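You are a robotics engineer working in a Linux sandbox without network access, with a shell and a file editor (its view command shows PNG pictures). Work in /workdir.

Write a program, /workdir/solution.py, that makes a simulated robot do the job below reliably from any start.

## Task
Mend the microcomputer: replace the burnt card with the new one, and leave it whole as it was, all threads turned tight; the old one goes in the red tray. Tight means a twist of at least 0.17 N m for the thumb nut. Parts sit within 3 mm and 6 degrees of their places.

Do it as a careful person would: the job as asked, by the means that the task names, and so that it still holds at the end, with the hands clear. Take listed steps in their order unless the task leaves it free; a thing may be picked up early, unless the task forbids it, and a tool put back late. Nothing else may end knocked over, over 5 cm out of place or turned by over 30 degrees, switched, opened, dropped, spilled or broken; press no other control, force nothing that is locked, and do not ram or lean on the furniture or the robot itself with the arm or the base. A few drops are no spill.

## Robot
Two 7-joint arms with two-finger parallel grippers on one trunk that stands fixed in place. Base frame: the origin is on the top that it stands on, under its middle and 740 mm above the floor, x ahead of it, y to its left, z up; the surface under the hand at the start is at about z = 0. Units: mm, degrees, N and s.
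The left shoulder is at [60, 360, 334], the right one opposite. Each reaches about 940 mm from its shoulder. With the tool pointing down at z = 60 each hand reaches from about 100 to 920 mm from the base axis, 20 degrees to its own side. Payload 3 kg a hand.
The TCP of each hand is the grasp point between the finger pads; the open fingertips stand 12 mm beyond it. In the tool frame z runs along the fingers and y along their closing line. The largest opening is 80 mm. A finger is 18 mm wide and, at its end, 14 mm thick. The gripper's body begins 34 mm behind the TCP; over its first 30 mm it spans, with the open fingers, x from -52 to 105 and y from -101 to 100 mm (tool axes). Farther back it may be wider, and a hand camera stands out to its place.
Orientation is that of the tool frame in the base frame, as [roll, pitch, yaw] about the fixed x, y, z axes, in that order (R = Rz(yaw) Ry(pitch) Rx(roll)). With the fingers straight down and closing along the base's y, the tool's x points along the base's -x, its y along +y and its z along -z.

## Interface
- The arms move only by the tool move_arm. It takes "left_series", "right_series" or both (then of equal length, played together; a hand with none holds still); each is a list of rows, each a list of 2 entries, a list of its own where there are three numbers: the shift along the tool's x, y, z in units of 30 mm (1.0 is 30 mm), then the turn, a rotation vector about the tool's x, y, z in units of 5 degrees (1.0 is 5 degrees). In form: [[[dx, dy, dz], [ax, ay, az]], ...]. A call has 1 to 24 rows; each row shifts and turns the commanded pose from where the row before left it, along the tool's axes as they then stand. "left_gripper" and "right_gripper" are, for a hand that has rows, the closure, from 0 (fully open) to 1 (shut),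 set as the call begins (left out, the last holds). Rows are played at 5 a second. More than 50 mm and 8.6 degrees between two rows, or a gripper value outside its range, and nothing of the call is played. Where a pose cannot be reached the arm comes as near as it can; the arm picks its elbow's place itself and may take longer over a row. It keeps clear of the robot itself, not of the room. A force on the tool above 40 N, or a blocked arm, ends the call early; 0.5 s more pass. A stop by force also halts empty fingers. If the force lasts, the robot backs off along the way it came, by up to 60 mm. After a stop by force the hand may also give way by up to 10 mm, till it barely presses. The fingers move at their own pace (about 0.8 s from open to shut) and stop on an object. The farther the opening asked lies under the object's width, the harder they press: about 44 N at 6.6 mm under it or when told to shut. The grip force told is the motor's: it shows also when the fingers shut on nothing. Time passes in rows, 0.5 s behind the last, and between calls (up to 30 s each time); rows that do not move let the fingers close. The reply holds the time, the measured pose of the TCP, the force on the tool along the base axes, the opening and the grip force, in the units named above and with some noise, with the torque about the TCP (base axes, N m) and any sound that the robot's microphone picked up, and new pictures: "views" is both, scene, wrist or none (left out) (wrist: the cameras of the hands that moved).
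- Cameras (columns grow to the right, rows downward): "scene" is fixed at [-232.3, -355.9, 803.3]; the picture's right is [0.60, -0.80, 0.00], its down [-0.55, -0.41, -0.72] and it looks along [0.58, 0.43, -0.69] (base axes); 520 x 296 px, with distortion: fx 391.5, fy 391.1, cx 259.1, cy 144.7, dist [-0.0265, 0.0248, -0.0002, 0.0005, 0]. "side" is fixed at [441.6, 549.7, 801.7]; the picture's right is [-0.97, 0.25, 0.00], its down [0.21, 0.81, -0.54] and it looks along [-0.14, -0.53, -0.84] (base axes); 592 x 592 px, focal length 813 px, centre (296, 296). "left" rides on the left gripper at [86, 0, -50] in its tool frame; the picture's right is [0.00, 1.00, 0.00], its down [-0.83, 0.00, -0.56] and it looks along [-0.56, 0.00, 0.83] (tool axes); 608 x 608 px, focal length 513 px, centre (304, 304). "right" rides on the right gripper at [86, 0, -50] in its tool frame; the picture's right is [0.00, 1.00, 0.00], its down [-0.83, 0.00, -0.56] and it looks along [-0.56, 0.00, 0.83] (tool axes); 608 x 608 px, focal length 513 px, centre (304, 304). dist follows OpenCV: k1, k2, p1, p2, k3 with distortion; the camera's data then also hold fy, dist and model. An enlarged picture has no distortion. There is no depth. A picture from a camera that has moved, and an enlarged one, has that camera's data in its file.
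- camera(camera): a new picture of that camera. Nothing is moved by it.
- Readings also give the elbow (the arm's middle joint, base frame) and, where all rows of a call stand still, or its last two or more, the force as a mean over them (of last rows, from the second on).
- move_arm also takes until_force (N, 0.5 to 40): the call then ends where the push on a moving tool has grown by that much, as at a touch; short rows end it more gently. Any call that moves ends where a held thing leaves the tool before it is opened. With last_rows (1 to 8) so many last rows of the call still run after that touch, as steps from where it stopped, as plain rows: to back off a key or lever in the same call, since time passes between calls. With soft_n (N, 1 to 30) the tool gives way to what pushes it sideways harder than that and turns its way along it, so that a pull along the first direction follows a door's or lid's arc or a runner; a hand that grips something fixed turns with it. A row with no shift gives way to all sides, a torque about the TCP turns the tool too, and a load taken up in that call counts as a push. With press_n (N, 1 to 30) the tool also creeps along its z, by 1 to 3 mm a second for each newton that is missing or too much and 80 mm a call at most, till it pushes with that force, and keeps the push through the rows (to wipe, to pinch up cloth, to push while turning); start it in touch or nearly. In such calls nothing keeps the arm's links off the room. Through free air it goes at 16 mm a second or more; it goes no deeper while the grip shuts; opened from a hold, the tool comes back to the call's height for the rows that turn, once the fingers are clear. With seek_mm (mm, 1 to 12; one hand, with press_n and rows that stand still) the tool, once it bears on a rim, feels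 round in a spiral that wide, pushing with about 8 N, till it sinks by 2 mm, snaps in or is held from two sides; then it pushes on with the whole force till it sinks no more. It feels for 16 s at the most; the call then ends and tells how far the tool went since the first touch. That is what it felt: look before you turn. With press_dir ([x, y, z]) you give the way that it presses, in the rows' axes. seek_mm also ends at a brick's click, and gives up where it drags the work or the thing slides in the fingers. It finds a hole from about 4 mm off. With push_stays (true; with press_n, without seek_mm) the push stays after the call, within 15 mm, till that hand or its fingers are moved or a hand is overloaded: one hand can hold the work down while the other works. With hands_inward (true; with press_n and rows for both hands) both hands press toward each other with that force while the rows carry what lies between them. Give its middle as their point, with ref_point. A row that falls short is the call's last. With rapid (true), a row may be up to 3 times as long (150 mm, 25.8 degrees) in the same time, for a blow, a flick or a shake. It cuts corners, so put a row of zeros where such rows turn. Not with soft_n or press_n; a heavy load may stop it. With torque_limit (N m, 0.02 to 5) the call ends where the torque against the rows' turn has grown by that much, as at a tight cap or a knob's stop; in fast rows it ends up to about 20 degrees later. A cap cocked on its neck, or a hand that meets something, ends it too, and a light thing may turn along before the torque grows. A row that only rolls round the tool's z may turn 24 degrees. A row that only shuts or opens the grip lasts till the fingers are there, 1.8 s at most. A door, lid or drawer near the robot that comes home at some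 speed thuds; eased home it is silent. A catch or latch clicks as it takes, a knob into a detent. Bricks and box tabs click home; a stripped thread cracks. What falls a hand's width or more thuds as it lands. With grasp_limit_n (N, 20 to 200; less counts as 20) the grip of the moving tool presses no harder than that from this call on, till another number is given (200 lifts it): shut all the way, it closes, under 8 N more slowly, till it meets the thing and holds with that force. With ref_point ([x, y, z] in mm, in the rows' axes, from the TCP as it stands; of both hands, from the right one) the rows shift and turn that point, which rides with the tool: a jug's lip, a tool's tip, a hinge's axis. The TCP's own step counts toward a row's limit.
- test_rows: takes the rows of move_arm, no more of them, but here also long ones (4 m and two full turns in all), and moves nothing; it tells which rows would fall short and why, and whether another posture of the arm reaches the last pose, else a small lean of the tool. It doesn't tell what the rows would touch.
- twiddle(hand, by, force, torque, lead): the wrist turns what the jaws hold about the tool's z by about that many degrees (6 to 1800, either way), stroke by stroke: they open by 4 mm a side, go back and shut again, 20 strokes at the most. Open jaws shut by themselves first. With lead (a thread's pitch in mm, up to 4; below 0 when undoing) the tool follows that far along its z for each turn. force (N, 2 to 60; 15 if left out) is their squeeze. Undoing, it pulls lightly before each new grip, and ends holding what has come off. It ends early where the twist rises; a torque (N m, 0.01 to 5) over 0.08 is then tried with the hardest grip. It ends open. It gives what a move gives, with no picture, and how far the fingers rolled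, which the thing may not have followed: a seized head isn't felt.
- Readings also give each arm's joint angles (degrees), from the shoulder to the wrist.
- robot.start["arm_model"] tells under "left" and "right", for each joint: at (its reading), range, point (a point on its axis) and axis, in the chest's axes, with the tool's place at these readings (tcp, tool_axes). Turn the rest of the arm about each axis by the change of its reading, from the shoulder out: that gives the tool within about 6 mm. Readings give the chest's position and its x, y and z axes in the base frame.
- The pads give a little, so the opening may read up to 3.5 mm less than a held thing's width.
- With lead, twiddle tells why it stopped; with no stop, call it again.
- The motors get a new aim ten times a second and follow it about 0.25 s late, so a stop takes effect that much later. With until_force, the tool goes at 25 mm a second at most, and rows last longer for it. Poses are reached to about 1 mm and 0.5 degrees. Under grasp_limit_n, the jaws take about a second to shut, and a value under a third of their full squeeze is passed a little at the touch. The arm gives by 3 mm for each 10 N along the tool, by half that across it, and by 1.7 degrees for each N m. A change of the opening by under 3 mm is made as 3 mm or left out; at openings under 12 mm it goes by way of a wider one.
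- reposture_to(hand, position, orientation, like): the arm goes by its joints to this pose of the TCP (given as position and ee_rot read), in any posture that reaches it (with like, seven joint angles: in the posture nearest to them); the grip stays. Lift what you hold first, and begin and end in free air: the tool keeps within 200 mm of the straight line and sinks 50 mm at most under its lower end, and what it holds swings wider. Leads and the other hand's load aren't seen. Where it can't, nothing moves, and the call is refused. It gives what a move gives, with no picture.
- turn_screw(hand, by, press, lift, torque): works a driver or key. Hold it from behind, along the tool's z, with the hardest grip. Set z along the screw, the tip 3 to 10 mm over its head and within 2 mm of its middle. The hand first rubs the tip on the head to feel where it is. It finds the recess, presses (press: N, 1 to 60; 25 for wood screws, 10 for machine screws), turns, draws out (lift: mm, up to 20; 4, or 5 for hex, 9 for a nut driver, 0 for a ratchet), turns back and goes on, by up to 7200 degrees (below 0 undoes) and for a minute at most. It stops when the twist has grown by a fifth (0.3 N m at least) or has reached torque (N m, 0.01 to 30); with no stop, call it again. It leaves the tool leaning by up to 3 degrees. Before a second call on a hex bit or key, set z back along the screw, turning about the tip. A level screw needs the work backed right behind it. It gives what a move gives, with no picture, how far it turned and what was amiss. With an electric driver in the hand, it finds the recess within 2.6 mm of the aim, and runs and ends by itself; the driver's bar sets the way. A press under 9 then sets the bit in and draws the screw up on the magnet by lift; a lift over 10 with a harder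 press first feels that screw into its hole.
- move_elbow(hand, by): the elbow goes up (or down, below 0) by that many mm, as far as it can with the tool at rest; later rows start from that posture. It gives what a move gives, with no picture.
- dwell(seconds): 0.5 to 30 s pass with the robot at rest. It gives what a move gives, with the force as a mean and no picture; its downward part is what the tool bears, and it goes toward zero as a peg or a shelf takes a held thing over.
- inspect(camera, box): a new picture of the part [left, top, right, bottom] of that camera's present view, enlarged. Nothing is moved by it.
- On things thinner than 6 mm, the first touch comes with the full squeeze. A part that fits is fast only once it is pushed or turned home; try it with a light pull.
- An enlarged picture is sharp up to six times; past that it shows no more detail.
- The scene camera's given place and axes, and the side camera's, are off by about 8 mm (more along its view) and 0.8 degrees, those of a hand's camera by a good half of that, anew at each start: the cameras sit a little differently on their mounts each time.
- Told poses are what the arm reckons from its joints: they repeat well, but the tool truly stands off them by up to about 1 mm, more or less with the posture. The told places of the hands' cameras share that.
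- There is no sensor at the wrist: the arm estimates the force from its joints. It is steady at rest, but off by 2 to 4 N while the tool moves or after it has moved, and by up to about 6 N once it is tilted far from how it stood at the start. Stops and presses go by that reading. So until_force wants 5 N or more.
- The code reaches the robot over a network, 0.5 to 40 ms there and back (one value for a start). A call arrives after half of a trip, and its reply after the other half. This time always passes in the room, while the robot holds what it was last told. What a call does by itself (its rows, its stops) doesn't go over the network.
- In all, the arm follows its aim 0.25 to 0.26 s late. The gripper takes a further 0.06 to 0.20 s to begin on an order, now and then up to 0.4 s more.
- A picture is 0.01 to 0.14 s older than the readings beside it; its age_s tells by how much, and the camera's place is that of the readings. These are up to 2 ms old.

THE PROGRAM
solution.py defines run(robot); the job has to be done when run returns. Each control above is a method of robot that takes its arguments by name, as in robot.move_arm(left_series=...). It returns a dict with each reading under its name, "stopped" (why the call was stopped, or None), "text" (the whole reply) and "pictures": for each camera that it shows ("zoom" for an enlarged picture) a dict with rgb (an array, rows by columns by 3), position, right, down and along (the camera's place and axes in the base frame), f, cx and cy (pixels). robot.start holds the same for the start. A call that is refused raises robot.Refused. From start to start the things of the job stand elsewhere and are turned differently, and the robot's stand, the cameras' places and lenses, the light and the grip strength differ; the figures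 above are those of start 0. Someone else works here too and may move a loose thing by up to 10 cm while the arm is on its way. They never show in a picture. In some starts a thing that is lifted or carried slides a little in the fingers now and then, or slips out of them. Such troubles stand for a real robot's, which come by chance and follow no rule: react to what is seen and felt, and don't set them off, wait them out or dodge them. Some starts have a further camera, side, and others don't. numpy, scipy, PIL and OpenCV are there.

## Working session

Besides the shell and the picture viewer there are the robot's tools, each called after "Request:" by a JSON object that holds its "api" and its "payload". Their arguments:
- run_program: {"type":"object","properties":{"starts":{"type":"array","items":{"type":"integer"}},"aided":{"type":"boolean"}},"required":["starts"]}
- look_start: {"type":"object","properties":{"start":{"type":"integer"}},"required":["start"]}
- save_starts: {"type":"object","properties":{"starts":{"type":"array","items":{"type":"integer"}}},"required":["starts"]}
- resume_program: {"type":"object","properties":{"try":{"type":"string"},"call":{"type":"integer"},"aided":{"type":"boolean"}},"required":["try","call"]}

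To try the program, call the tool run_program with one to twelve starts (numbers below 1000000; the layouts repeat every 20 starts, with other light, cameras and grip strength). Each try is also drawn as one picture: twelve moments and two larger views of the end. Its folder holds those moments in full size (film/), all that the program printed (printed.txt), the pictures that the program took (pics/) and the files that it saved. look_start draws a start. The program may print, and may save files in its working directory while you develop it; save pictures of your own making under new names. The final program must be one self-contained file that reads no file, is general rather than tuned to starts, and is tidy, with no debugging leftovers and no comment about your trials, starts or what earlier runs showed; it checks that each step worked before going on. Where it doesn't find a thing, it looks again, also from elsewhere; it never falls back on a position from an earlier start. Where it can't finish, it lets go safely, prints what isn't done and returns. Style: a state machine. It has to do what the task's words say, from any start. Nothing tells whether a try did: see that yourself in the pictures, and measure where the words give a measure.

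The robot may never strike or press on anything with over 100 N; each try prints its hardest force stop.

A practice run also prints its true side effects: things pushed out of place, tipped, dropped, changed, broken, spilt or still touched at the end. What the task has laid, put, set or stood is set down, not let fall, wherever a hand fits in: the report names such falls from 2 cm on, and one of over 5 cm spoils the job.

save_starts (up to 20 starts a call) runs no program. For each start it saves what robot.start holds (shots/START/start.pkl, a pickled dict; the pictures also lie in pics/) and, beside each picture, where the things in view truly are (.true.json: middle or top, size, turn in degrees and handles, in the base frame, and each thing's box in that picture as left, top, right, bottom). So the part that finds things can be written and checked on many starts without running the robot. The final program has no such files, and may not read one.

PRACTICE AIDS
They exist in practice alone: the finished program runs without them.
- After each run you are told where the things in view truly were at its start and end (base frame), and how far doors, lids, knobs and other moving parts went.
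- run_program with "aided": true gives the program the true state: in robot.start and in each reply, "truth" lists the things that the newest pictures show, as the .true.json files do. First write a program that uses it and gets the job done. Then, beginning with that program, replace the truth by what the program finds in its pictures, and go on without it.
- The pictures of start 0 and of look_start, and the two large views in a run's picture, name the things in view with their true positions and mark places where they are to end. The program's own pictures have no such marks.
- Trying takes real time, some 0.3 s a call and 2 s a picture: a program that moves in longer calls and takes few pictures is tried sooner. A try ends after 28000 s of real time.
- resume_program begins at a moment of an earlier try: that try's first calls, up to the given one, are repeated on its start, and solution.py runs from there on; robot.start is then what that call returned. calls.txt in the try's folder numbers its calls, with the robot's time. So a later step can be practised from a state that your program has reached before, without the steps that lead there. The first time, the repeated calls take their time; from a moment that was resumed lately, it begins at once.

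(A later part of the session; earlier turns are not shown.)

```bash
cd /workdir/dev; cat arm.py room.py
```

```text
POINT_DOWN = turn('y', 180)
STILL = [[0, 0, 0], [0, 0, 0]]
FINGERTIP, EYE = 13.3, np.array([86, 0, -50])
HAND_BODY = np.vstack([block((-20, 20), (-101, 101), (-34, -34), 20), block((-52, -52), (-18, 18), (-85, -45), 20),
                       block((66, 110), (-24, 24), (-62, -36), 26), block((-30, 30), (-101, 101), (-100, -100), 40)]
                      + [arc((0, 0, z), radius, count=16).points for radius, z in ((88, -105), (70, -170), (70, -250))])


class Trouble(Exception):
    """A step did not go as it should."""


def hand_pose(x, y, z, yaw=0.0, tilt=0.0):
    """Fingers down; at yaw 0 they close along y. A tilt of 34 makes the camera look straight down."""
    return pose((x, y, z), turn('z', yaw) @ POINT_DOWN @ turn('y', tilt))


def lean_of(hold):
    """The tilt of the hand at which a thing held like this is upright."""
    return np.degrees(np.arctan2(hold[0, 2], -hold[2, 2]))


def finger_cloud(opening):
    finger = block((-9, 9), (opening / 2 + 2, opening / 2 + 14), (-8, FINGERTIP), 12)
    return np.vstack([finger, finger * (1, -1, 1)])


def rubbing(tools, opening, pillars):
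    """For each tool pose, how much the fingers meet or pinch some pillars (x, y, half length, half width, top)."""
    swept = block((-9, 9), (-opening / 2 - 14, opening / 2 + 14), (-20, FINGERTIP - 1), 4)
    x, y, z = np.moveaxis(carry_each(tools, swept), -1, 0)
    gaps = np.min([np.max([np.abs(x - u) - length, np.abs(y - v) - width, z - top], 0) for u, v, length, width, top in pillars], 0)
    return np.sqrt(np.sum(np.maximum(2 - gaps, 0), 1))


class Arm:
    """One arm with its gripper and hand camera. `load` is the thing it holds, `hold` that thing's pose in the tool."""

    def __init__(self, robot, hand):
        self.robot, self.hand = robot, hand
        self.sense = 1 if hand == 'right' else -1
        model = robot.start['arm_model'][hand]
        chest = pose(robot.start['chest position'], np.transpose(robot.start['chest axes']))
        self.pivots, self.axes = carry(chest, model['point']), model['axis'] @ chest[:3, :3].T
        self.home, self.home_angles = chest @ pose(model['tcp'], np.transpose(model['tool_axes'])), model['at']
        self.limits = np.transpose(model['range'])
        self.shoulder = self.pivots[0, :2]
        self.mount = self.load = self.hold = None
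        self.barred, self.twisted = [], False
        self.read(robot.start)

    def read(self, reply):
        self.reply = reply
        self.T = pose(reply[self.hand + '_position'],
                      Rot.from_euler('xyz', reply[self.hand + '_ee_rot'], degrees=True).as_matrix())
        self.width, self.force = reply[self.hand + '_width'], reply[self.hand + '_wrist_force']
        trace(self)  #dev
        if self.load and (self.width < 0.6 * self.load.width or 'left the tool' in (reply['stopped'] or '')):
            thing, self.load = self.load, None
            thing.lose(self.T @ self.hold)
            raise Trouble(f'the {thing.name} slipped out of the fingers')
        return reply['stopped']

    @property
    def z(self):
        return self.T[2, 3]

    @property
    def cloud(self):
        """Points on the hand and its load, in the tool frame."""
        return np.vstack([HAND_BODY, finger_cloud(self.width)] + ([carry(self.hold, self.load.cloud)] if self.load else []))

    def bearing(self, p):
        """Direction and distance of a point from the shoulder's upright axis."""
        d = np.asarray(p)[..., :2] - self.shoulder
        return np.degrees(np.arctan2(d[..., 1], d[..., 0])), np.hypot(d[..., 0], d[..., 1])

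    def roll_range(self, p):
        """The lowest and highest yaw that the wrist allows at a point."""
        middle = self.bearing(p)[0] + 45 * self.sense
        return middle - 140, middle + 140

    def heading(self, T):
        """The yaw of a tool pose, counted so that the wrist never has to pass its stop."""
        middle = np.mean(self.roll_range(T[..., :3, 3]), 0)
        return middle + wrap(np.degrees(np.arctan2(-T[..., 0, 1], T[..., 1, 1])) - middle)

    def strain(self, T):
        """A cost for tool poses near the limits of the arm or near the robot itself; infinite beyond the limits."""
        wrist = T[..., :3, 3] - 207 * T[..., :3, 2]
        radius = self.bearing(wrist)[1]
        outward = np.degrees(np.arcsin(np.sum(T[..., :2, 2] * (wrist[..., :2] - self.shoulder), -1) / radius))
        bend = (radius - 330) / 9 + (wrist[..., 2] - 207) / 7 - outward
        trunk, other = (np.linalg.norm(wrist[..., :2] - place, axis=-1) for place in (0, self.shoulder * (1, -1)))
        roll = np.abs(self.heading(T) - np.mean(self.roll_range(T[..., :3, 3]), 0))
        cost = (10 * (ramp(radius, 325, 280) + ramp(radius, 690, 760) + ramp(roll, 115, 145)) + roll / 60
                + 20 * (ramp(trunk, 160, 110) + ramp(other, 270, 170) + ramp(bend, 10, -25)))
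        return np.where((radius > 280) & (radius < 760) & (roll < 145) & (bend > -28) & (other > 210), cost, np.inf)

    def tool_at(self, angles):
        T = pose()
        turns = Rot.from_rotvec(self.axes * np.subtract(angles, self.home_angles)[:, None], degrees=True)
        for pivot, R in zip(self.pivots, turns.as_matrix()):
            T = T @ pose(pivot - R @ pivot, R)
        return T @ self.home

    def posture(self, T):
        """Joint angles that reach a tool pose with the elbow uppermost, or None."""
        if np.isinf(self.strain(T)):
            return None

        def errors(angles):
            miss = inv(T) @ self.tool_at(angles)
            return np.r_[miss[:3, 3], 3 * Rot.from_matrix(miss[:3, :3]).as_rotvec(degrees=True), 0.03 * angles[2]]

        direction = self.bearing(carry(T, (0, 0, -207)))[0]
        start = np.array([self.sense * direction, 0, 0, 130, 0, 50, self.sense * (direction - self.heading(T))])
        low, high = self.limits.copy()
        low[[2, 4, 5]], high[[2, 4]] = (-25, -75, -28), (25, 75)
        found = least_squares(errors, np.clip(start, low + 1, high - 1), bounds=(low, high), x_scale=30, max_nfev=30)
        return found.x if np.abs(found.fun[:6]).max() < 1 else None

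    def reaches(self, T):
        """True if the arm can come down on a pose, and has not failed to get to one like it before."""
        if sum(np.linalg.norm((T - other)[:2, 3]) < 45 and angle_between(T, other) < 22 for other in self.barred) > 1:
            return False
        return self.posture(T) is not None and self.posture(raised(T, 70)) is not None

    def path(self, ends, step, finer=1):
        """Poses along the straight line between two, or along an arc where the line passes too near the shoulder."""
        places = np.array([T[:3, 3] for T in ends])
        yaws = [self.heading(T) for T in ends]
        leans = [turn('z', -yaw) @ T[:3, :3] for yaw, T in zip(yaws, ends)]
        lean = Rot.from_matrix(leans[0].T @ leans[1]).as_rotvec()
        angle = abs(yaws[1] - yaws[0]) + np.degrees(np.linalg.norm(lean))
        count = finer * int(np.ceil(max(np.linalg.norm(places[1] - places[0]) / step, angle / 8.4, 1)))
        points = np.linspace(*places, count + 1)
        directions, radii = self.bearing(places)
        if self.bearing(points)[1].min() < min(320, *radii) - 2:
            directions, radii = np.radians(np.linspace(*directions, count + 1)), np.linspace(*radii, count + 1)
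            points[:, :2] = self.shoulder + radii[:, None] * np.c_[np.cos(directions), np.sin(directions)]
        return np.array([pose(point, turn('z', np.interp(s, (0, 1), yaws)) @ leans[0] @ Rot.from_rotvec(s * lean).as_matrix())
                         for point, s in zip(points, np.linspace(0, 1, count + 1))])

    def play(self, rows, opening=None, **options):
        """Plays rows. Returns why they were stopped, or None."""
        if opening is not None:
            options[self.hand + '_gripper'] = float(1 - opening / 80)
        for start in range(0, len(rows), 24):
            stopped = self.read(self.robot.move_arm(**{self.hand + '_series': rows[start:start + 24]}, **options))
            if stopped or 'out of reach' in self.reply['text']:
                return stopped
        return None

    def rows(self, path, step):
        """The rows that lead from the present pose through all of a path but its first pose."""
        poses, rows = [self.T], []
        for T in path[1:]:
            count = int(np.ceil(max(distance(T, poses[-1]) / (1.3 * step), angle_between(T, poses[-1]) / 8.55))) or 1
            turned = Rot.from_matrix(poses[-1][:3, :3].T @ T[:3, :3]).as_rotvec() / count
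            for point in np.linspace(poses[-1][:3, 3], T[:3, 3], count + 1)[1:]:
                rows.append([(carry(inv(poses[-1]), point) / 30).tolist(), (np.degrees(turned) / 5).tolist()])
                poses.append(pose(point, poses[-1][:3, :3] @ Rot.from_rotvec(turned).as_matrix()))
        return rows

    def follow(self, path, step, **options):
        """Moves along a path. True if something stopped the hand; where the arm falls short, it goes back."""
        if self.play(self.rows(path, step), **options):
            return True
        if distance(self.T, path[-1]) > 8 or angle_between(self.T, path[-1]) > 5:
            self.barred += [path[-1]] * (2 if distance(self.T, path[-1]) < 40 else 1)
            self.twisted = True
            reached = np.argmin([distance(self.T, T) + angle_between(self.T, T) for T in path])
            self.play(self.rows(path[reached::-1], step), until_force=9)
            raise Trouble(f'the {self.hand} hand did not get where it was sent')
        return False

    def go_along(self, path, step, **options):
        if self.follow(path, step, **options):
            raise Trouble(f'something was in the way of the {self.hand} hand')

    def go(self, goal, step=35.0, **options):
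        """Moves through free air."""
        self.go_along(self.path((self.T, goal), step), step, **options)

    def descend(self, goal):
        """Moves toward a pose near things, ready to stop."""
        self.go(goal, 5, until_force=9)

    def settle(self, goal):
        """Comes down on a pose in short moves, each of which corrects what the one before missed."""
        for height in (5, 2, 0):
            self.go(raised(goal, height), 5)

    def feel(self, goal, force=6.0, step=2.0):
        """Moves slowly toward a pose. True if something stopped the hand on the way."""
        return self.follow(self.path((self.T, goal), step), step, until_force=force)

    def ease_on(self, goal, force, step, within):
        """Lowers a load with a hole, feeling round if it bears on the stud. True if it ends this near to the pose."""
        self.feel(goal, force, step)
        if self.z > goal[2, 3] + within:
            self.play([STILL] * 2, press_n=6, seek_mm=3)
        return self.z <= goal[2, 3] + within

    def rise(self, z, step=35.0):
        if self.z < z - 1:
            self.go(raised(self.T, z - self.z), step)

    def raise_elbow(self):
        """Brings the elbow uppermost again if it has sagged to one side."""
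        toward_wrist = self.bearing(carry(self.T, (0, 0, -207)))[0]
        toward_elbow, radius = self.bearing(self.reply[self.hand + '_elbow'])
        if radius * abs(np.sin(np.radians(toward_elbow - toward_wrist))) > 90:
            self.read(self.robot.move_elbow(hand=self.hand, by=300))

    def swing(self, goal):
        """Moves by the joints, high over everything, into the posture with the elbow uppermost."""
        angles = self.posture(goal)
        if angles is None:
            raise Trouble(f'a place is out of the {self.hand} arm\'s reach')
        self.read(self.robot.reposture_to(
            hand=self.hand, position=goal[:3, 3].tolist(), like=angles.tolist(),
            orientation=Rot.from_matrix(goal[:3, :3]).as_euler('xyz', degrees=True).tolist()))
        self.twisted = False

    def round_shoulder(self, direction, radius):
        x, y = self.shoulder + radius * turn('z', direction * self.sense)[:2, 0]
        return hand_pose(x, y, 400, direction * self.sense)

    def stand_by(self):
        """Swings the raised arm out to its own side, out of the other's way."""
        self.swing(self.round_shoulder(0, 380))
        self.swing(self.round_shoulder(-85, 590))

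    def roll_to(self, yaw, **options):
        """Turns about the fingers' axis. Returns why it was stopped, or None."""
        degrees = self.heading(self.T) - yaw
        count = int(np.ceil(abs(degrees) / 23.9)) or 1
        return self.play([[[0, 0, 0], [0, 0, degrees / count / 5]]] * count, **options)

    def open(self, opening):
        self.load = None
        self.play([STILL], opening)

    def shut(self, thing):
        """Grips a thing. True if the fingers stopped at about its width."""
        self.play([STILL], 0, grasp_limit_n=thing.squeeze)
        return 0.6 * thing.width < self.width < thing.width + 4

    def look(self, at_load=False):
        """A new picture, in which the fingers count as screens; so does the load, unless it is what is looked at."""
        screens = [(FINGER, self.T @ pose(R=turn('z', side)) @ pose((0, self.width / 2, 0))) for side in (0, 180)]
        if self.load and not at_load:
            screens += [(solid, self.T @ self.hold) for solid in self.load.solids]
        return View(self.robot.camera(camera=self.hand)['pictures'][self.hand], self.mount, screens)


class Room:
    """Heights of what stands on the bench, on a grid; what was not seen to be bare top counts as tall."""
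    CELL, CORNER, SHAPE = 4.0, np.array([-60.0, -620.0]), (190, 350)
    UNKNOWN, WALL = 130.0, 400.0

    def __init__(self, views, shoulders):
        self.xy = self.CORNER + self.CELL * np.stack(np.indices(self.SHAPE), -1)
        pixels = [view.project(np.dstack([self.xy, np.zeros(self.SHAPE)])) for view in views]
        seen = np.array([view.sees(uv) for view, uv in zip(views, pixels)])
        warm, green = np.moveaxis([view.sample(view.hues, uv) for view, uv in zip(views, pixels)], -1, 0)
        plain = seen & (np.abs(green - np.median(green[seen])) < 0.3)
        mat, wood = np.percentile(warm[plain], (6, 80))
        bare = plain & ((np.abs(warm - mat) < 0.16) | (np.abs(warm - wood - 0.14) < 0.33))
        blocked = cv2.morphologyEx((~bare.any(0)).astype(np.uint8), cv2.MORPH_OPEN, np.ones((3, 3)))
        self.fixed = np.where(seen.any(0), self.UNKNOWN * blocked, self.WALL)
        self.add_leaflet(blocked * seen.any(0), 1 - blocked)
        robot = [((0, 0), 66, 110), ((-20, 0), 50, self.WALL)] + [(shoulder, 104, self.WALL) for shoulder in shoulders]
        for centre, radius, height in robot:
            self.fixed[np.linalg.norm(self.xy - centre, axis=-1) < radius] = height
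        self.things, self.grown = {}, {}

    def add_leaflet(self, blocked, bare):
        """Finds the leaning board of the leaflet, the one tall thing near the work, as a wedge."""
        steps = self.CELL * np.arange(-70, 71)
        grid = np.stack(np.meshgrid(steps, steps, indexing='ij'), -1)
        evidence = cv2.copyMakeBorder(np.float32(blocked) - bare, 70, 70, 70, 70, cv2.BORDER_CONSTANT)
        best, foot = 0.6, None
        for yaw in range(-40, 41, 2):
            depth, along = np.moveaxis(grid @ turn('z', yaw)[:2, :2], -1, 0)
            board = (depth >= 0) & (depth < 60) & (np.abs(along) < 210)
            around = (depth > -30) & (depth < 60) & (np.abs(along) < 240)
            score = cv2.matchTemplate(evidence, np.float32(2 * board) - around, cv2.TM_CCORR) / around.sum()
            cell = np.unravel_index(score.argmax(), score.shape)
            if score[cell] > best:
                best, foot = score[cell], upright(*self.xy[cell], 0, yaw)
        note('leaflet', round(best, 2), show(foot))  #dev
        if foot is not None:
            depth, along = np.moveaxis((self.xy - foot[:2, 3]) @ foot[:2, :2], -1, 0)
            wedge = (depth > -12) & (np.abs(along) < 215)
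            self.fixed[wedge] = np.where(depth > 200, self.WALL, np.clip(2 * depth + 15, 0, 270))[wedge]

    def cells(self, points):
        cells = np.round((points[..., :2] - self.CORNER) / self.CELL).astype(int)
        return tuple(np.moveaxis(np.clip(cells, 0, np.subtract(self.SHAPE, 1)), -1, 0))

    def spread(self, heights, margin):
        size = 2 * round(margin / self.CELL) + 1
        return cv2.dilate(heights, cv2.getStructuringElement(cv2.MORPH_ELLIPSE, (size, size)))

    def place(self, name, points):
        """Notes where a known thing stands now. The first time, it takes the place of its blot in the map."""
        heights = np.zeros(self.SHAPE)
        np.maximum.at(heights, self.cells(points), np.maximum(points[:, 2], 2))
        if name not in self.things:
            outline = cv2.convexHull(np.int32(np.column_stack(self.cells(points)[::-1])))
            blot = self.spread(cv2.fillConvexPoly(np.zeros(self.SHAPE, np.uint8), outline, 1), 24)
            self.fixed[(blot > 0) & (self.fixed == self.UNKNOWN)] = 0
        self.things[name], self.grown = heights, {}

    def remove(self, name):
        self.things[name], self.grown = np.zeros(self.SHAPE), {}

    def gap(self, points, margin=10):
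        """How far each set of points (..., n, 3) stays above what stands within `margin` of it."""
        if margin not in self.grown:
            self.grown[margin] = self.spread(np.max([self.fixed, *self.things.values()], 0), margin)
        return np.min(points[..., 2] - self.grown[margin][self.cells(points)], -1)

    def height(self, points, margin):
        """The height of the tallest thing within `margin` of each set of points, seen from above."""
        return -self.gap(points * (1, 1, 0), margin)

    def crowding(self, tools, opening):
        """A cost for each tool pose: 0 where the hand is well clear of everything, 50 or more where it may touch."""
        body, fingers = carry_each(tools, HAND_BODY), carry_each(tools, finger_cloud(opening))
        return sum(cost * (self.gap(body, margin) < 4) + cost / 2 * (self.gap(fingers, margin) < 0.5)
                   for margin, cost in ((4, 100), (12, 10), (20, 3)))

    def safe_heights(self, tools, cloud):
        """For each tool pose, the height at which a cloud (tool frame) is well clear of what is below it."""
        points = carry_each(tools, cloud) - tools[:, None, 2:3, 3] * UP
        return np.minimum(np.maximum(15 - self.gap(points), 30 - points[..., 2].min(1)), 350)

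    def ways_out(self, footprint):
        """Ways to draw a footprint along the bench, each a series of shifts and turns, with costs for what it bumps into."""
        about, shares = pose(footprint.mean(0)), np.linspace(0, 1, 13)[:, None] ** (1, 1, 1, 1, 1, 2)
        moves = np.array([(*shift, 0, 0, yaw) for far in (25, 45, 70, 100, 140)
                          for shift in arc((0, 0, 0), far, count=24).points for yaw in (0, -20, 20, -45, 45, -80, 80)])
        ways = about @ nudge((moves[:, None] * shares).reshape(-1, 6)) @ inv(about)
        bumps = (self.height(carry_each(ways, footprint)[:, :, None], 8) > 1).mean(1).reshape(len(moves), -1)
        costs = 800 * (bumps - np.minimum.accumulate(bumps, 1)).max(1) + 100 * bumps.mean(1) + 300 * bumps[:, -1]
        return ways.reshape(len(moves), -1, 4, 4), costs + np.linalg.norm(moves * (1, 1, 1, 1, 1, 2), axis=1) / 15

    def free_spot(self, uses, footprint, opening):
        """The best shift and turn along the bench for a thing's footprint and the (arm, tool pose) pairs that go with it."""
        places = np.dstack([self.xy, np.zeros(self.SHAPE)])[::4, ::4].reshape(-1, 1, 3)
        frames = nudge([(*place, 0, 0, yaw) for place in places[self.height(places, 30) < 1, 0] for yaw in range(0, 360, 15)])
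        arm, tools = uses[0][0], frames @ uses[0][1]
        costs = (np.linalg.norm((tools - arm.T)[:, :2, 3], axis=1) + 0.6 * np.abs(arm.heading(tools) - arm.heading(arm.T))
                 + 8 * sum(user.strain(frames @ T) for user, T in uses) + 100 * (self.height(frames[:, None, :3, 3], 120) > 200))
        order = np.argsort(costs)[:np.isfinite(costs).sum()]
        for some in np.array_split(order, len(order) // 4000 + 1):
            under = carry_each(frames[some], footprint)
            crowding = sum(self.crowding(frames[some] @ T, opening) for _, T in uses)
            crowding = crowding + sum(cost * (self.height(under, margin) > 1) for margin, cost in ((16, 100), (28, 8), (44, 4)))
            best = np.argsort(costs[some] + 12 * crowding)
            for frame in frames[some][best[crowding[best] < 30][:40]]:
                if all(user.reaches(frame @ T) for user, T in uses):
                    return frame
        return None
```

```bash
cd /workdir/dev; cat lib.py; cat dbg.py; cat lq.sh; cat h_cards.py
```

```text
import glob,pickle,time
from pio import load
from mont import mont
src=''.join(open('/workdir/dev/'+f).read() for f in open('/workdir/dev/parts').read().split())
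def trace(*a):pass
def note(*a):print(*a)
def compare(*a):pass
exec(compile(src,'parts','exec'))
np.set_printoptions(precision=2,suppress=True,linewidth=200)
def show(T):
    if T is None: return 'None'
    return '[%.2f %.2f %.2f | %.2f %.2f %.2f]' % (*T[:3, 3], *Rot.from_matrix(T[:3, :3]).as_euler('xyz', degrees=True))
class FakeRobot:
    start=pickle.load(open('/workdir/shots/0/start.pkl','rb'))
def pics(d,h): return [f for f in sorted(glob.glob(f'/workdir/runs/{d}/pics/*_{h}.png')) if '/000_' not in f]
import zlib
def state(d,tag='a'): return pickle.loads(zlib.decompress(open(f'/workdir/runs/{d}/state_{tag}.bin','rb').read()))
exec(open('/workdir/dev/tools.py').read().replace('from vis import *','').split('def cal005')[0])
CAM=pose((86,0,-50),Rot.from_matrix(np.array([[0,1,0],[-0.829,0,-0.559],[-0.559,0,0.829]]).T).as_matrix())
def tool_of(v): return v.told@inv(CAM)
def VF(f,m=None,w=80):
    v=View(load(f),m,[]); v.tool=tool_of(v)
    v.screens=[(FINGER, v.tool @ pose(R=turn('z', side)) @ pose((0, w / 2, 0))) for side in (0, 180)]
    return v
def V(d,n,h,m,w=80): return VF(f'/workdir/runs/{d}/pics/{n:03d}_{h}.png',m,w)
import re
def picfile(d,n):
    calls=[int(m.group(1)) for m in re.finditer(r'#(\d+) picture',open(f'/workdir/runs/{d}/log.txt').read())]
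    files=sorted((f for f in glob.glob(f'/workdir/runs/{d}/pics/*.png') if '/000_' not in f),key=lambda f:int(f.split('/')[-1].split('_')[0]))
    files=files[len(files)-len(calls):] if len(files)>len(calls) else files
    return files[calls.index(n)]
def st(d,n=None):
    fs=sorted(glob.glob(f'/workdir/runs/{d}/state_*.bin'))
    if n is not None: fs=[f for f in fs if int(f[-8:-4])<=n] or fs[:1]
    return pickle.loads(zlib.decompress(open(fs[-1],'rb').read()))
def VC(d,n,w=None):
    f=picfile(d,n); h='left' if 'left' in f else 'right'
    if w is None:
        w=80
        for m in re.finditer(r'#(\d+) t\S+ ([LR]) .*? w([\d.]+) q',open(f'/workdir/runs/{d}/log.txt').read()):
            if int(m.group(1))<n and m.group(2)==h[0].upper(): w=float(m.group(3))
    return VF(f,st(d)['arms'][h]['mount'],w)
def room_of(s):
    r=Room.__new__(Room); r.__dict__.update(s['room']); r.grown={}; r.xy=Room.CORNER+Room.CELL*np.stack(np.indices(Room.SHAPE),-1); return r
def room_pic(r,z=2,marks=()):
    H=np.max([r.fixed,*r.things.values()],0)
    im=cv2.applyColorMap(np.uint8(np.clip(H/300,0,1)**.5*255),cv2.COLORMAP_JET); im[H==0]=255
    im=cv2.resize(im[::-1,::-1],None,fx=z,fy=z,interpolation=cv2.INTER_NEAREST)
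    f=lambda x,y:(int((Room.SHAPE[1]-1-(y-Room.CORNER[1])/4+.5)*z),int((Room.SHAPE[0]-1-(x-Room.CORNER[0])/4+.5)*z))
    for y,c in((360,(0,160,0)),(-360,(160,0,160))):
        for rr in(300,745): cv2.circle(im,f(60,y),int(rr/4*z),c,1)
    for p in marks: cv2.circle(im,f(*p[:2]),3,(0,0,0),-1)
    return im
def note(*a):pass
def ex(thing,d,calls,place,last=None,pic=False):
    views=[VC(d,n) for n in calls]; t=time.time()
    thing.last=last if last is not None else pose()
    v,T=thing.identify(views,None if place is None else np.array(place,float))
    print(d,calls,'t %.1f  %.2f'%(time.time()-t,v),show(T),'tilt %.0f'%tilt_of(T) if T is not None else '')
    return [overlay(v,thing.model_at(T),T,box='auto') for v in views] if pic else T

class _R(FakeRobot): Refused=Exception
def job_at(d,n):
    s=st(d,n); job=Job(_R())
    job.__dict__.update(s['job']); job.arm=getattr(job,s['arm']); job.room=room_of(s)
    th={t.name:t for t in (job.cage,job.lid,job.tray,job.old,job.new,*job.nuts)}
    for k,t in th.items(): t.__dict__.update(s['things'][k])
    for h,a in s['arms'].items():
        getattr(job,h).__dict__.update(a); getattr(job,h).load=th.get(a['load'])
    return job


import pickle as _pickle, time as _time, zlib as _zlib, base64 as _b64, traceback as _tb
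_LOG = open('log.txt', 'w', buffering=1)
_N = [0]
TRUE = {}
BLOB = None
LIMIT = [1200]
_SAID = Counter()


def print(*a, _p=print):
    _SAID[a] += 1
    if _SAID[a] < 3 and sum(min(v, 2) for v in _SAID.values()) < 14 or str(a[0]).startswith(('The', 'Not', 'CRASH')): _p(*a)
np.set_printoptions(precision=2, suppress=True, linewidth=200)


def note(*a):
    _LOG.write(' '.join(map(str, a)) + '\n')


def show(T):
    if T is None: return 'None'
    return '[%.2f %.2f %.2f | %.2f %.2f %.2f]' % (*T[:3, 3], *Rot.from_matrix(T[:3, :3]).as_euler('xyz', degrees=True))


def absorb(r):
    if 'truth' in r:
        TRUE.clear()
    for t in r.get('truth', []):
        TRUE.setdefault(t['name'], []).append(t)


def compare(thing, T=None):
    T = thing.T if T is None else T
    name, mid = {'cage': ('card cage', (0, 0, -47)), 'lid': ('cage lid', (0, 0, 10.5)), 'red tray': ('red tray', (0, 0, 4)),
                 'burnt card': ('burnt card', (0, 0, -35)), 'new card': ('new card', (0, 0, -35))}.get(thing.name, ('thumb nut', (0, 0, -8.5)))
    p = carry(T, mid)
    ts = sorted(TRUE.get(name, []), key=lambda t: np.linalg.norm(np.array(t.get('centre', t.get('top'))) - p))
    if ts:
        t = ts[0]
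        note('    TRUE', thing.name, p.round(1), 'err', (p - t.get('centre', t.get('top'))).round(1), 'yaw %.1f/%s tilt %.1f/%s' % (yaw_of(T), t.get('yaw'), tilt_of(T), t.get('tilt')))
    else:
        note('    AT', thing.name, p.round(1), 'yaw %.1f tilt %.1f' % (yaw_of(T), tilt_of(T)))


def trace(arm):
    r, h = arm.reply, arm.hand
    extra = [l for l in r['text'].split('\n') if l.strip() and not l.startswith(('left_', 'right_', 'chest', 't:')) and 'allow a turn' not in l]
    import sys
    f = sys._getframe(2); names = []
    while f and f.f_code.co_name != 'run' and len(names) < 3:
        if f.f_code.co_name not in ('play', 'follow', 'go_along', '<listcomp>', '<genexpr>'): names.append(f.f_code.co_name)
        f = f.f_back
    note('  #%d t%.1f %s %s p[%.1f %.1f %.1f] y%.1f F%s T%s w%.1f q%s' % (_N[0], r['t'], h[0].upper(), '<'.join(names), *arm.T[:3, 3], arm.heading(arm.T),
         r[h + '_wrist_force'], r[h + '_ft_torque'][2], arm.width, [int(q) for q in r[h + '_joint angles']]), ' | '.join(extra)[:400])


class Counted:
    def __init__(s, robot):
        s._r = robot; s.start = robot.start; s.Refused = robot.Refused
    def __getattr__(s, k):
        if k.startswith('_'): raise AttributeError(k)
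        f = getattr(s._r, k)
        def g(**kw):
            _N[0] += 1
            if _N[0] > LIMIT[0]: raise RuntimeError('call limit')
            r = f(**kw)
            absorb(r)
            if k in ('camera', 'inspect'): note('  #%d picture' % _N[0], kw)
            return r
        return g


def _plain(o, skip):
    return {k: v for k, v in o.__dict__.items() if k not in skip}


def _things(job):
    return {t.name: t for t in (job.cage, job.lid, job.tray, job.old, job.new, *job.nuts)}


def mark(job, state):
    note('STATE', state, 'call', _N[0])
    d = {'state': state, 'call': _N[0], 'arm': job.arm.hand,
         'job': _plain(job, ('robot', 'left', 'right', 'arm', 'room', 'cage', 'lid', 'tray', 'old', 'new', 'nuts', 'states', 'usual')),
         'room': job.room and _plain(job.room, ('grown', 'xy')),
         'things': {n: _plain(t, ('model', 'twin')) for n, t in _things(job).items()},
         'arms': {a.hand: dict(_plain(a, ('robot', 'reply', 'load')), load=a.load and a.load.name) for a in (job.left, job.right)}}
    open('state_%04d.bin' % _N[0], 'wb').write(_zlib.compress(_pickle.dumps(d)))


def restore(job, d):
    job.__dict__.update(d['job']); job.arm = getattr(job, d['arm'])
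    if d['room']:
        job.room = Room.__new__(Room); job.room.__dict__.update(d['room']); job.room.grown = {}
        job.room.xy = Room.CORNER + Room.CELL * np.stack(np.indices(Room.SHAPE), -1)
    things = _things(job)
    for n, t in things.items(): t.__dict__.update(d['things'][n])
    for h, a in d['arms'].items():
        getattr(job, h).__dict__.update(a); getattr(job, h).load = things.get(a['load'])


def develop(robot, Job):
    try:
        if BLOB:
            d, robot.start = _pickle.loads(_b64.b64decode(BLOB))
            d = _pickle.loads(_zlib.decompress(d))
            job = Job(robot); restore(job, d); _N[0] = d['call']
            if 'hook' in globals(): hook(job)
            job.run(d['state'])
        else:
            job = Job(robot)
            if 'hook' in globals(): hook(job)
            job.run()
    except Exception as e:
        note(_tb.format_exc()); print('CRASH', repr(e))
    note('END')
#!/bin/bash
# lg.sh run from to [width]  : compact log between call numbers
awk -v a=${2:-0} -v b=${3:-99999} '{ if (match($0,/^  #[0-9]+/)) n=substr($0,4,RLENGTH-3)+0; if (n>=a && n<=b) print }' /workdir/runs/$1/log.txt | grep -v ' picture ' | sed -e 's/ q\[[^]]*\]//' -e 's/stopped in row [0-9]* ([a-z]* hand): //' -e 's/the force on the tool changed by as much as was asked[^|]*/TOUCH/' -e 's/the torque grew by the amount asked[^|]*/TORQUE/' -e 's/stops so far: [0-9]*, the hardest at [0-9]* N//' -e 's/^ *//' -e 's/\.00\b//g' | grep -v -E "refit|TRUE (cage|lid|.* nut)|in hand" | cut -c1-${4:-150}
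def hook(job):
    rng = np.random.default_rng(int(abs(job.robot.start['left_position'][0] * 10) + job.robot.start['pictures']['left']['rgb'].sum() % 9973) if 'pictures' in job.robot.start else 1)
    left = {'new card': 2, 'burnt card': 1}
    LIMIT[0] = 800
    plain = Arm.play
    import sys
    def play(self, rows, opening=None, **options):
        f = sys._getframe(1); names = []
        while f: names.append(f.f_code.co_name); f = f.f_back
        names = [n for n in names if n not in ('play', 'follow', 'go_along', 'go')]
        if self.load and left.get(self.load.name) and len(rows) > 2 and names[0] == 'travel' and names[1] in ('insert', 'scrap'):
            T, near = self.T, []
            for k, (s, r) in enumerate(rows):
                T = T @ pose(30 * np.array(s), Rot.from_rotvec(5 * np.array(r), degrees=True).as_matrix())
                p = carry(inv(job.cage.last) @ T @ self.hold, (0, 0, -35))
                if abs(p[0]) < 85 and abs(p[1]) < 125: near.append(k + 1)
            if near:
                left[self.load.name] -= 1
                k = int(rng.choice(near))
                stopped = plain(self, rows[:k], opening, **options)
                if stopped: return stopped
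                note('SABOTAGE', self.load.name, show(self.T @ self.hold), 'in cage', show(inv(job.cage.last) @ self.T @ self.hold))
                plain(self, [STILL], self.width + 6)
                plain(self, [STILL], 0)
        return plain(self, rows, opening, **options)
    Arm.play = play
```

```bash
cd /workdir/dev; ./lq.sh 022_start94 15 30 220; echo; ./lq.sh 022_start90 18 32 220
```

```text
#15 t40.6 L roll_to<calibrate<survey p[231.7 -14.5 219.9] y0.6 F[-0.1, -0.4, 0.7] T-0.06 w79.9 
#17 t42.8 L roll_to<calibrate<survey p[231.6 -14.5 219.7] y-180.9 F[0.1, -0.6, 0.0] T0.09 w79.9 
#19 t44.3 L roll_to<calibrate<survey p[231.8 -14.3 220.1] y-89.2 F[-2.1, 1.0, -0.2] T-0.12 w79.9 
view [232.97 -7.06 103.83 | 0 0.37 0.27] 1.0
view [225.94 -12.63 103.87 | -0.15 -0.33 0.23] 1.0
view [231.86 -13.55 103.43 | 0.28 -0.05 -0.01] 1.0
calibration [ -2.46  -3.31  -3.18  -0.33  -0.07  -0.05 229.28  -9.9    0.14] 0.2812321367125943
mount [-2.46 -3.31 -3.18 | -0.33 -0.07 -0.05]
leaflet 0.8 [448 -72 0 | 0 0 12]
survey red tray 0.71 [290.28 -222.81 -0 | 0 0 4.26]
TRUE red tray [ 290.3 -222.8    4. ] err [ 0.3  0.2 -0. ] yaw 4.3/96.0 tilt 0.0/None
survey new card 0.58 [137.85 140.01 73.67 | -1.64 -17.15 -33.43]
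TRUE new card [139.7 138.5  41. ] err [-5.3  3.5  0. ] yaw -33.4/-127.0 tilt 0.0/1
STATE undo the right nut call 20
#21 t49.4 L travel<see_cage<undo p[229.1 -81.3 164.3] y-90.0 F[-0.7, 0.6, -1.0] T0.1 w79.9 
TROUBLE undo the right nut the cage is not where it was
#23 t52.2 L feel<back_off p[229.0 -81.4 209.9] y-89.9 F[-0.4, 0.5, 0.6] T-0.15 w79.9 
STATE undo the right nut call 23
#24 t53.7 L travel<views_of<locate p[230.3 35.2 242.2] y-100.0 F[-0.8, 0.6, 0.1] T0.19 w79.9 
#26 t56.2 L travel<views_of<locate p[232.7 31.8 244.2] y-180.4 F[-0.3, 0.5, 0.5] T-0.06 w79.9 
examine cage [229.18  32.1   93.  ] 1.45 [229.72 -10.50 105 | 0 0 0.34]
#28 t61.7 L travel<see_cage<undo p[229.9 -82.3 164.4] y-89.4 F[-0.3, 0.2, -0.3] T0.12 w79.9 
#30 t64.1 L roll_to<grip_on_stud<undo p[230.6 -82.0 164.2] y-254.3 F[-0.5, 0.7, 1.2] T0.2 w32.9 

#19 t48.5 L roll_to<calibrate<survey p[278.8 80.2 219.1] y-88.5 F[-0.5, 1.0, -0.8] T-0.01 w80.0 head pan, tilt: [24.8, 70.5]
view [289.85 89.13 90.19 | -0.25 -0.05 -0.27] 1.0
view [270.71 90.64 90.33 | 0.41 0.01 -0.56] 1.0
view [279.96 80.45 90.37 | 0.01 0.41 -0.65] 1.0
calibration [ -0.57   0.54 -17.46   0.03   0.33   0.29 280.37  89.82  -0.59] 0.2397423193287509
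mount [-0.57 0.54 -17.46 | 0.03 0.33 0.29]
leaflet 0.9 [432 108 0 | 0 0 4]
survey red tray 0.79 [175.51 -77.21 0 | 0 0 2.26]
TRUE red tray [175.5 -77.2   4. ] err [ 1.5 -0.2  0. ] yaw 2.3/93.0 tilt 0.0/None
survey new card 0.68 [145.43 149.18 77.01 | -11.69 -4.76 26.57]
TRUE new card [146.7 148.   41. ] err [ 2.7 -2.   0. ] yaw 26.6/-61.0 tilt 0.0/1
STATE undo the right nut call 20
#21 t54.2 L travel<see_cage<undo p[278.8 17.7 166.2] y-91.0 F[-0.3, 1.7, 0.1] T0.2 w80.0 head pan, tilt: [24.8, 70.5]
#23 t56.7 L roll_to<grip_on_stud<undo p[278.7 17.8 165.3] y-242.2 F[-0.3, 1.3, -1.9] T-0.05 w32.7 head pan, tilt: [24.8, 70.5]
#24 t57.8 L go<grip_on_stud<undo p[281.4 26.1 143.3] y-240.8 F[-0.1, 1.4, -0.2] T0.15 w32.7 head pan, tilt: [24.8, 70.5]
#25 t59.2 L feel<grip_on_stud<undo p[280.9 26.7 134.6] y-241.3 F[-1.7, 1.5, 1.5] T0.16 w32.7 head pan, tilt: [24.8, 70.5] | TOUCH
TROUBLE undo the right nut the fingers missed the right nut
#26 t60.1 L open<back_off p[280.9 26.8 134.5] y-241.4 F[-1.3, 1.2, 0.7] T0.16 w42.8 head pan, tilt: [24.8, 70.5]
#27 t62.4 L feel<back_off p[280.8 26.9 179.2] y-241.3 F[-1.7, 2.8, -2.5] T-0.28 w42.8 head pan, tilt: [24.8, 70.5]
STATE undo the right nut call 27
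STATE put the right nut aside call 27
#28 t66.5 L travel<views_of<locate p[281.1 29.7 268.5] y-99.9 F[-1.1, 0.8, -1.4] T0.18 w79.8 head pan, tilt: [24.8, 70.5]
#30 t69.0 L travel<views_of<locate p[283.6 26.7 266.9] y-180.2 F[-0.7, 1.5, -0.8] T-0.05 w79.8 head pan, tilt: [24.8, 70.5]
examine right nut [280.57  26.61 117.  ] 1.31 [280.30 17.34 122.45 | 1.80 -1.58 -0.13]
#32 t74.6 L travel<see_cage<locate p[282.2 98.1 199.6] y-90.5 F[-0.7, 0.7, -0.5] T0.08 w79.8 head pan, tilt: [24.8, 70.5]
```

```bash
cd /workdir/dev; cat lidvis.py; ./lg.sh 022_start94 21 23; ./lg.sh 022_start90 21 23;  cat pe.py; python pe.py 022/94:22 022/90:22 022/94:29
```

```text
LID_TOP = 105.0
SEEMING_HEIGHTS = LID_TOP + np.arange(-20, 21, 4)
STUD_Y = 72.0
SLOTS = [(side * 27.0, 9.0 * k) for side in (-1, 1) for k in range(-6, 7)]
LID_EDGES = joined(
    [line((x - 9, y + s * 2.09, 0), (x + 9, y + s * 2.09, 0), (0, -s, 0), 0, 4.5) for x, y in SLOTS for s in (-1, 1)]
    + [arc((x + s * 8.75, y, 0), 2, 45 - 90 * s, 135 - 90 * s, 2, 0, True) for x, y in SLOTS for s in (-1, 1)]
    + [line((s * 45, -76, 0), (s * 45, 76, 0), (s, 0, 0), 0, 3) for s in (-1, 1)]
    + [line((-39, s * 82, 0), (39, s * 82, 0), (0, s, 0), 0, 2) for s in (-1, 1)])
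LID_SCREENS = [box((-8, 8), (-21, 21), (0, 24))] + [box((-13, 13), (y - 13, y + 13), (0, 18)) for y in (-STUD_Y, STUD_Y)]


def lid_model(eye):
    """The lid's edges; its frame lies in the middle of its top face, y through the holes."""
    edges = LID_EDGES.facing_away(eye)
    return edges.where(~np.any([screen.hides(edges.points, eye) for screen in LID_SCREENS], 0))


def slot_stencil(yaw, cell):
    steps = np.arange(-76, 76 + cell / 2, cell)
    grid = np.stack(np.meshgrid(steps, steps, indexing='ij'), -1) @ turn('z', yaw)[:2, :2]
    x, y = np.abs(grid[..., 0]), grid[..., 1]
    off = np.hypot(np.maximum(np.abs(x - 27) - 9, 0), y - 9 * np.clip(np.round(y / 9), -6, 6))
    inside = (x > 11) & (x < 43) & (np.abs(y) < 64)
    stencil = np.clip(off - 2, -0.7, 0.7)
    return ((stencil - stencil[inside].mean()) * inside).astype(np.float32), inside.astype(np.float32)


def spot_lid(view, middle, half, heights, yaws):
    """Finds the lid's vent slots by correlation. Returns scores and rough poses: the best, and one slot to either side."""
    cell, best = 1.0, (0.0, None)
    shades = np.uint8(90 * np.log(view.smooth / 20 + 1))
    stencils = [(yaw, *slot_stencil(yaw, cell)) for yaw in yaws]
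    for z in heights:
        flat, shown, points = view.plan(shades, middle, z, half + 76, cell)
        flat = -np.minimum(np.abs(np.float32(flat) - cv2.medianBlur(flat, 27)).max(2) / 90, 0.5)
        flat = (flat - cv2.blur(flat, (31, 31))) * shown
        for yaw, stencil, inside in stencils:
            energy = cv2.matchTemplate(flat * flat, inside, cv2.TM_CCORR) + 0.002 * inside.sum()
            score = cv2.matchTemplate(flat, stencil, cv2.TM_CCORR) / np.sqrt(energy) / np.linalg.norm(stencil)
            i, j = np.unravel_index(score.argmax(), score.shape)
            if score[i, j] > best[0]:
                best = (float(score[i, j]), pose(points[i + 76, j + 76], turn('z', yaw)))
    return [(best[0] + 0.2, best[1] @ pose((0, y, 0))) for y in (0, -9, 9) if best[0] > 0.3]


def calibrate(views, lid):
    """Finds a hand camera's true mount from views of the closed lid, and the lid's pose; None if they do not agree."""
    matches = []
    for view in views:
        guesses = spot_lid(view, lid[:2, 3], 32, SEEMING_HEIGHTS, yaw_of(lid) + np.arange(-3, 4, 1.5))
        T, share = max((fit([view], lid_model, T, (3, 3, 3, 1, 1, 1), (6, 4, 3, 2, 2)) for _, T in guesses),
                       key=lambda pair: pair[1], default=(None, 0))
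        note('    view', show(T), round(share, 2))  #dev
        if share < 0.5:
            return None
        matches.append(match_edges(view, lid_model(carry(inv(T), view.eye)), T, 2))

    def errors(x):
        mount, T = nudge(x[:6]), upright(x[6], x[7], LID_TOP, x[8])
        return np.concatenate([misfit(v, m, inv(v.told @ mount) @ T) for v, m in zip(views, matches)])

    x = np.r_[np.zeros(6), lid[:2, 3], yaw_of(lid)]
    prior = np.array([5, 5, 8, 0.5, 0.5, 0.5])
    x = least_squares(lambda x: np.r_[errors(x) / 2, x[:6] / prior], x).x
    note('    calibration', x, np.median(np.abs(errors(x))))  #dev
    if np.median(np.abs(errors(x))) > 0.6 or np.linalg.norm(x[3:6]) > 2.5:
        return None
    return nudge(x[:6]), upright(x[6], x[7], LID_TOP, x[8])
#21 t49.4 L travel<see_cage<undo p[229.1 -81.3 164.3] y-90.0 F[-0.7, 0.6, -1.0] T0.1 w79.9 
refit cage [229.23 -10.91 105 | 0 0 0.25] share 0.39 None
refit cage [229.23 -10.91 105 | 0 0 0.25] share 0.38 None
refit cage [229.28 -19.87 105 | 0 0 0.29] share 0.37 None
refit cage [229.20 -1.83 105 | 0 0 0.19] share 0.42 None
TROUBLE undo the right nut the cage is not where it was
#23 t52.2 L feel<back_off p[229.0 -81.4 209.9] y-89.9 F[-0.4, 0.5, 0.6] T-0.15 w79.9 
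STATE undo the right nut call 23
#21 t54.2 L travel<see_cage<undo p[278.8 17.7 166.2] y-91.0 F[-0.3, 1.7, 0.1] T0.2 w80.0 head pan, tilt: [24.8, 70.5]
refit cage [281.27 89.54 105 | 0 0 -0.64] share 0.64 None
refit cage [281.27 89.54 105 | 0 0 -0.64] share 0.64 None
refit cage [281.18 80.59 105 | 0 0 -0.61] share 0.62 None
refit cage [281.37 98.60 105 | 0 0 -0.63] share 0.65 None
TRUE cage [281.4  98.6  58. ] err [1.4 8.6 0. ] yaw -0.6/-90.0 tilt 0.0/0
TRUE lid [281.4  98.6 115.5] err [1.4 8.6 0.5] yaw -0.6/-90.0 tilt 0.0/0
TRUE right nut [280.6  26.6 113.5] err [ 0.6  8.6 -0.5] yaw -0.6/-90.0 tilt 0.0/0
TRUE left nut [282.2 170.6 113.5] err [ 2.2  8.6 -0.5] yaw -0.6/-90.0 tilt 0.0/0
#23 t56.7 L roll_to<grip_on_stud<undo p[278.7 17.8 165.3] y-242.2 F[-0.3, 1.3, -1.9] T-0.05 w32.7 head pan, tilt: [24.8, 70.5]
import sys,re
from lib import *
# pe.py run:call ... -> the first picture at/after each call
fs=[]
for a in sys.argv[1:]:
    d,n=a.split(':'); d=d if '_' in d else '%s_start%s'%tuple(d.split('/'))
    calls=[int(m.group(1)) for m in re.finditer(r'#(\d+) picture',open(f'/workdir/runs/{d}/log.txt').read())]
    c=min((c for c in calls if c>=int(n)),default=calls[-1])
    im=cv2.imread(picfile(d,c)); cv2.putText(im,'%s #%d'%(d[-2:],c),(4,26),0,0.9,(0,255,255),2); fs.append(im)
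mont(fs,'/tmp/m.png',4 if len(fs)>6 or len(fs)==4 else 3,420 if len(fs)>6 else 500)
```

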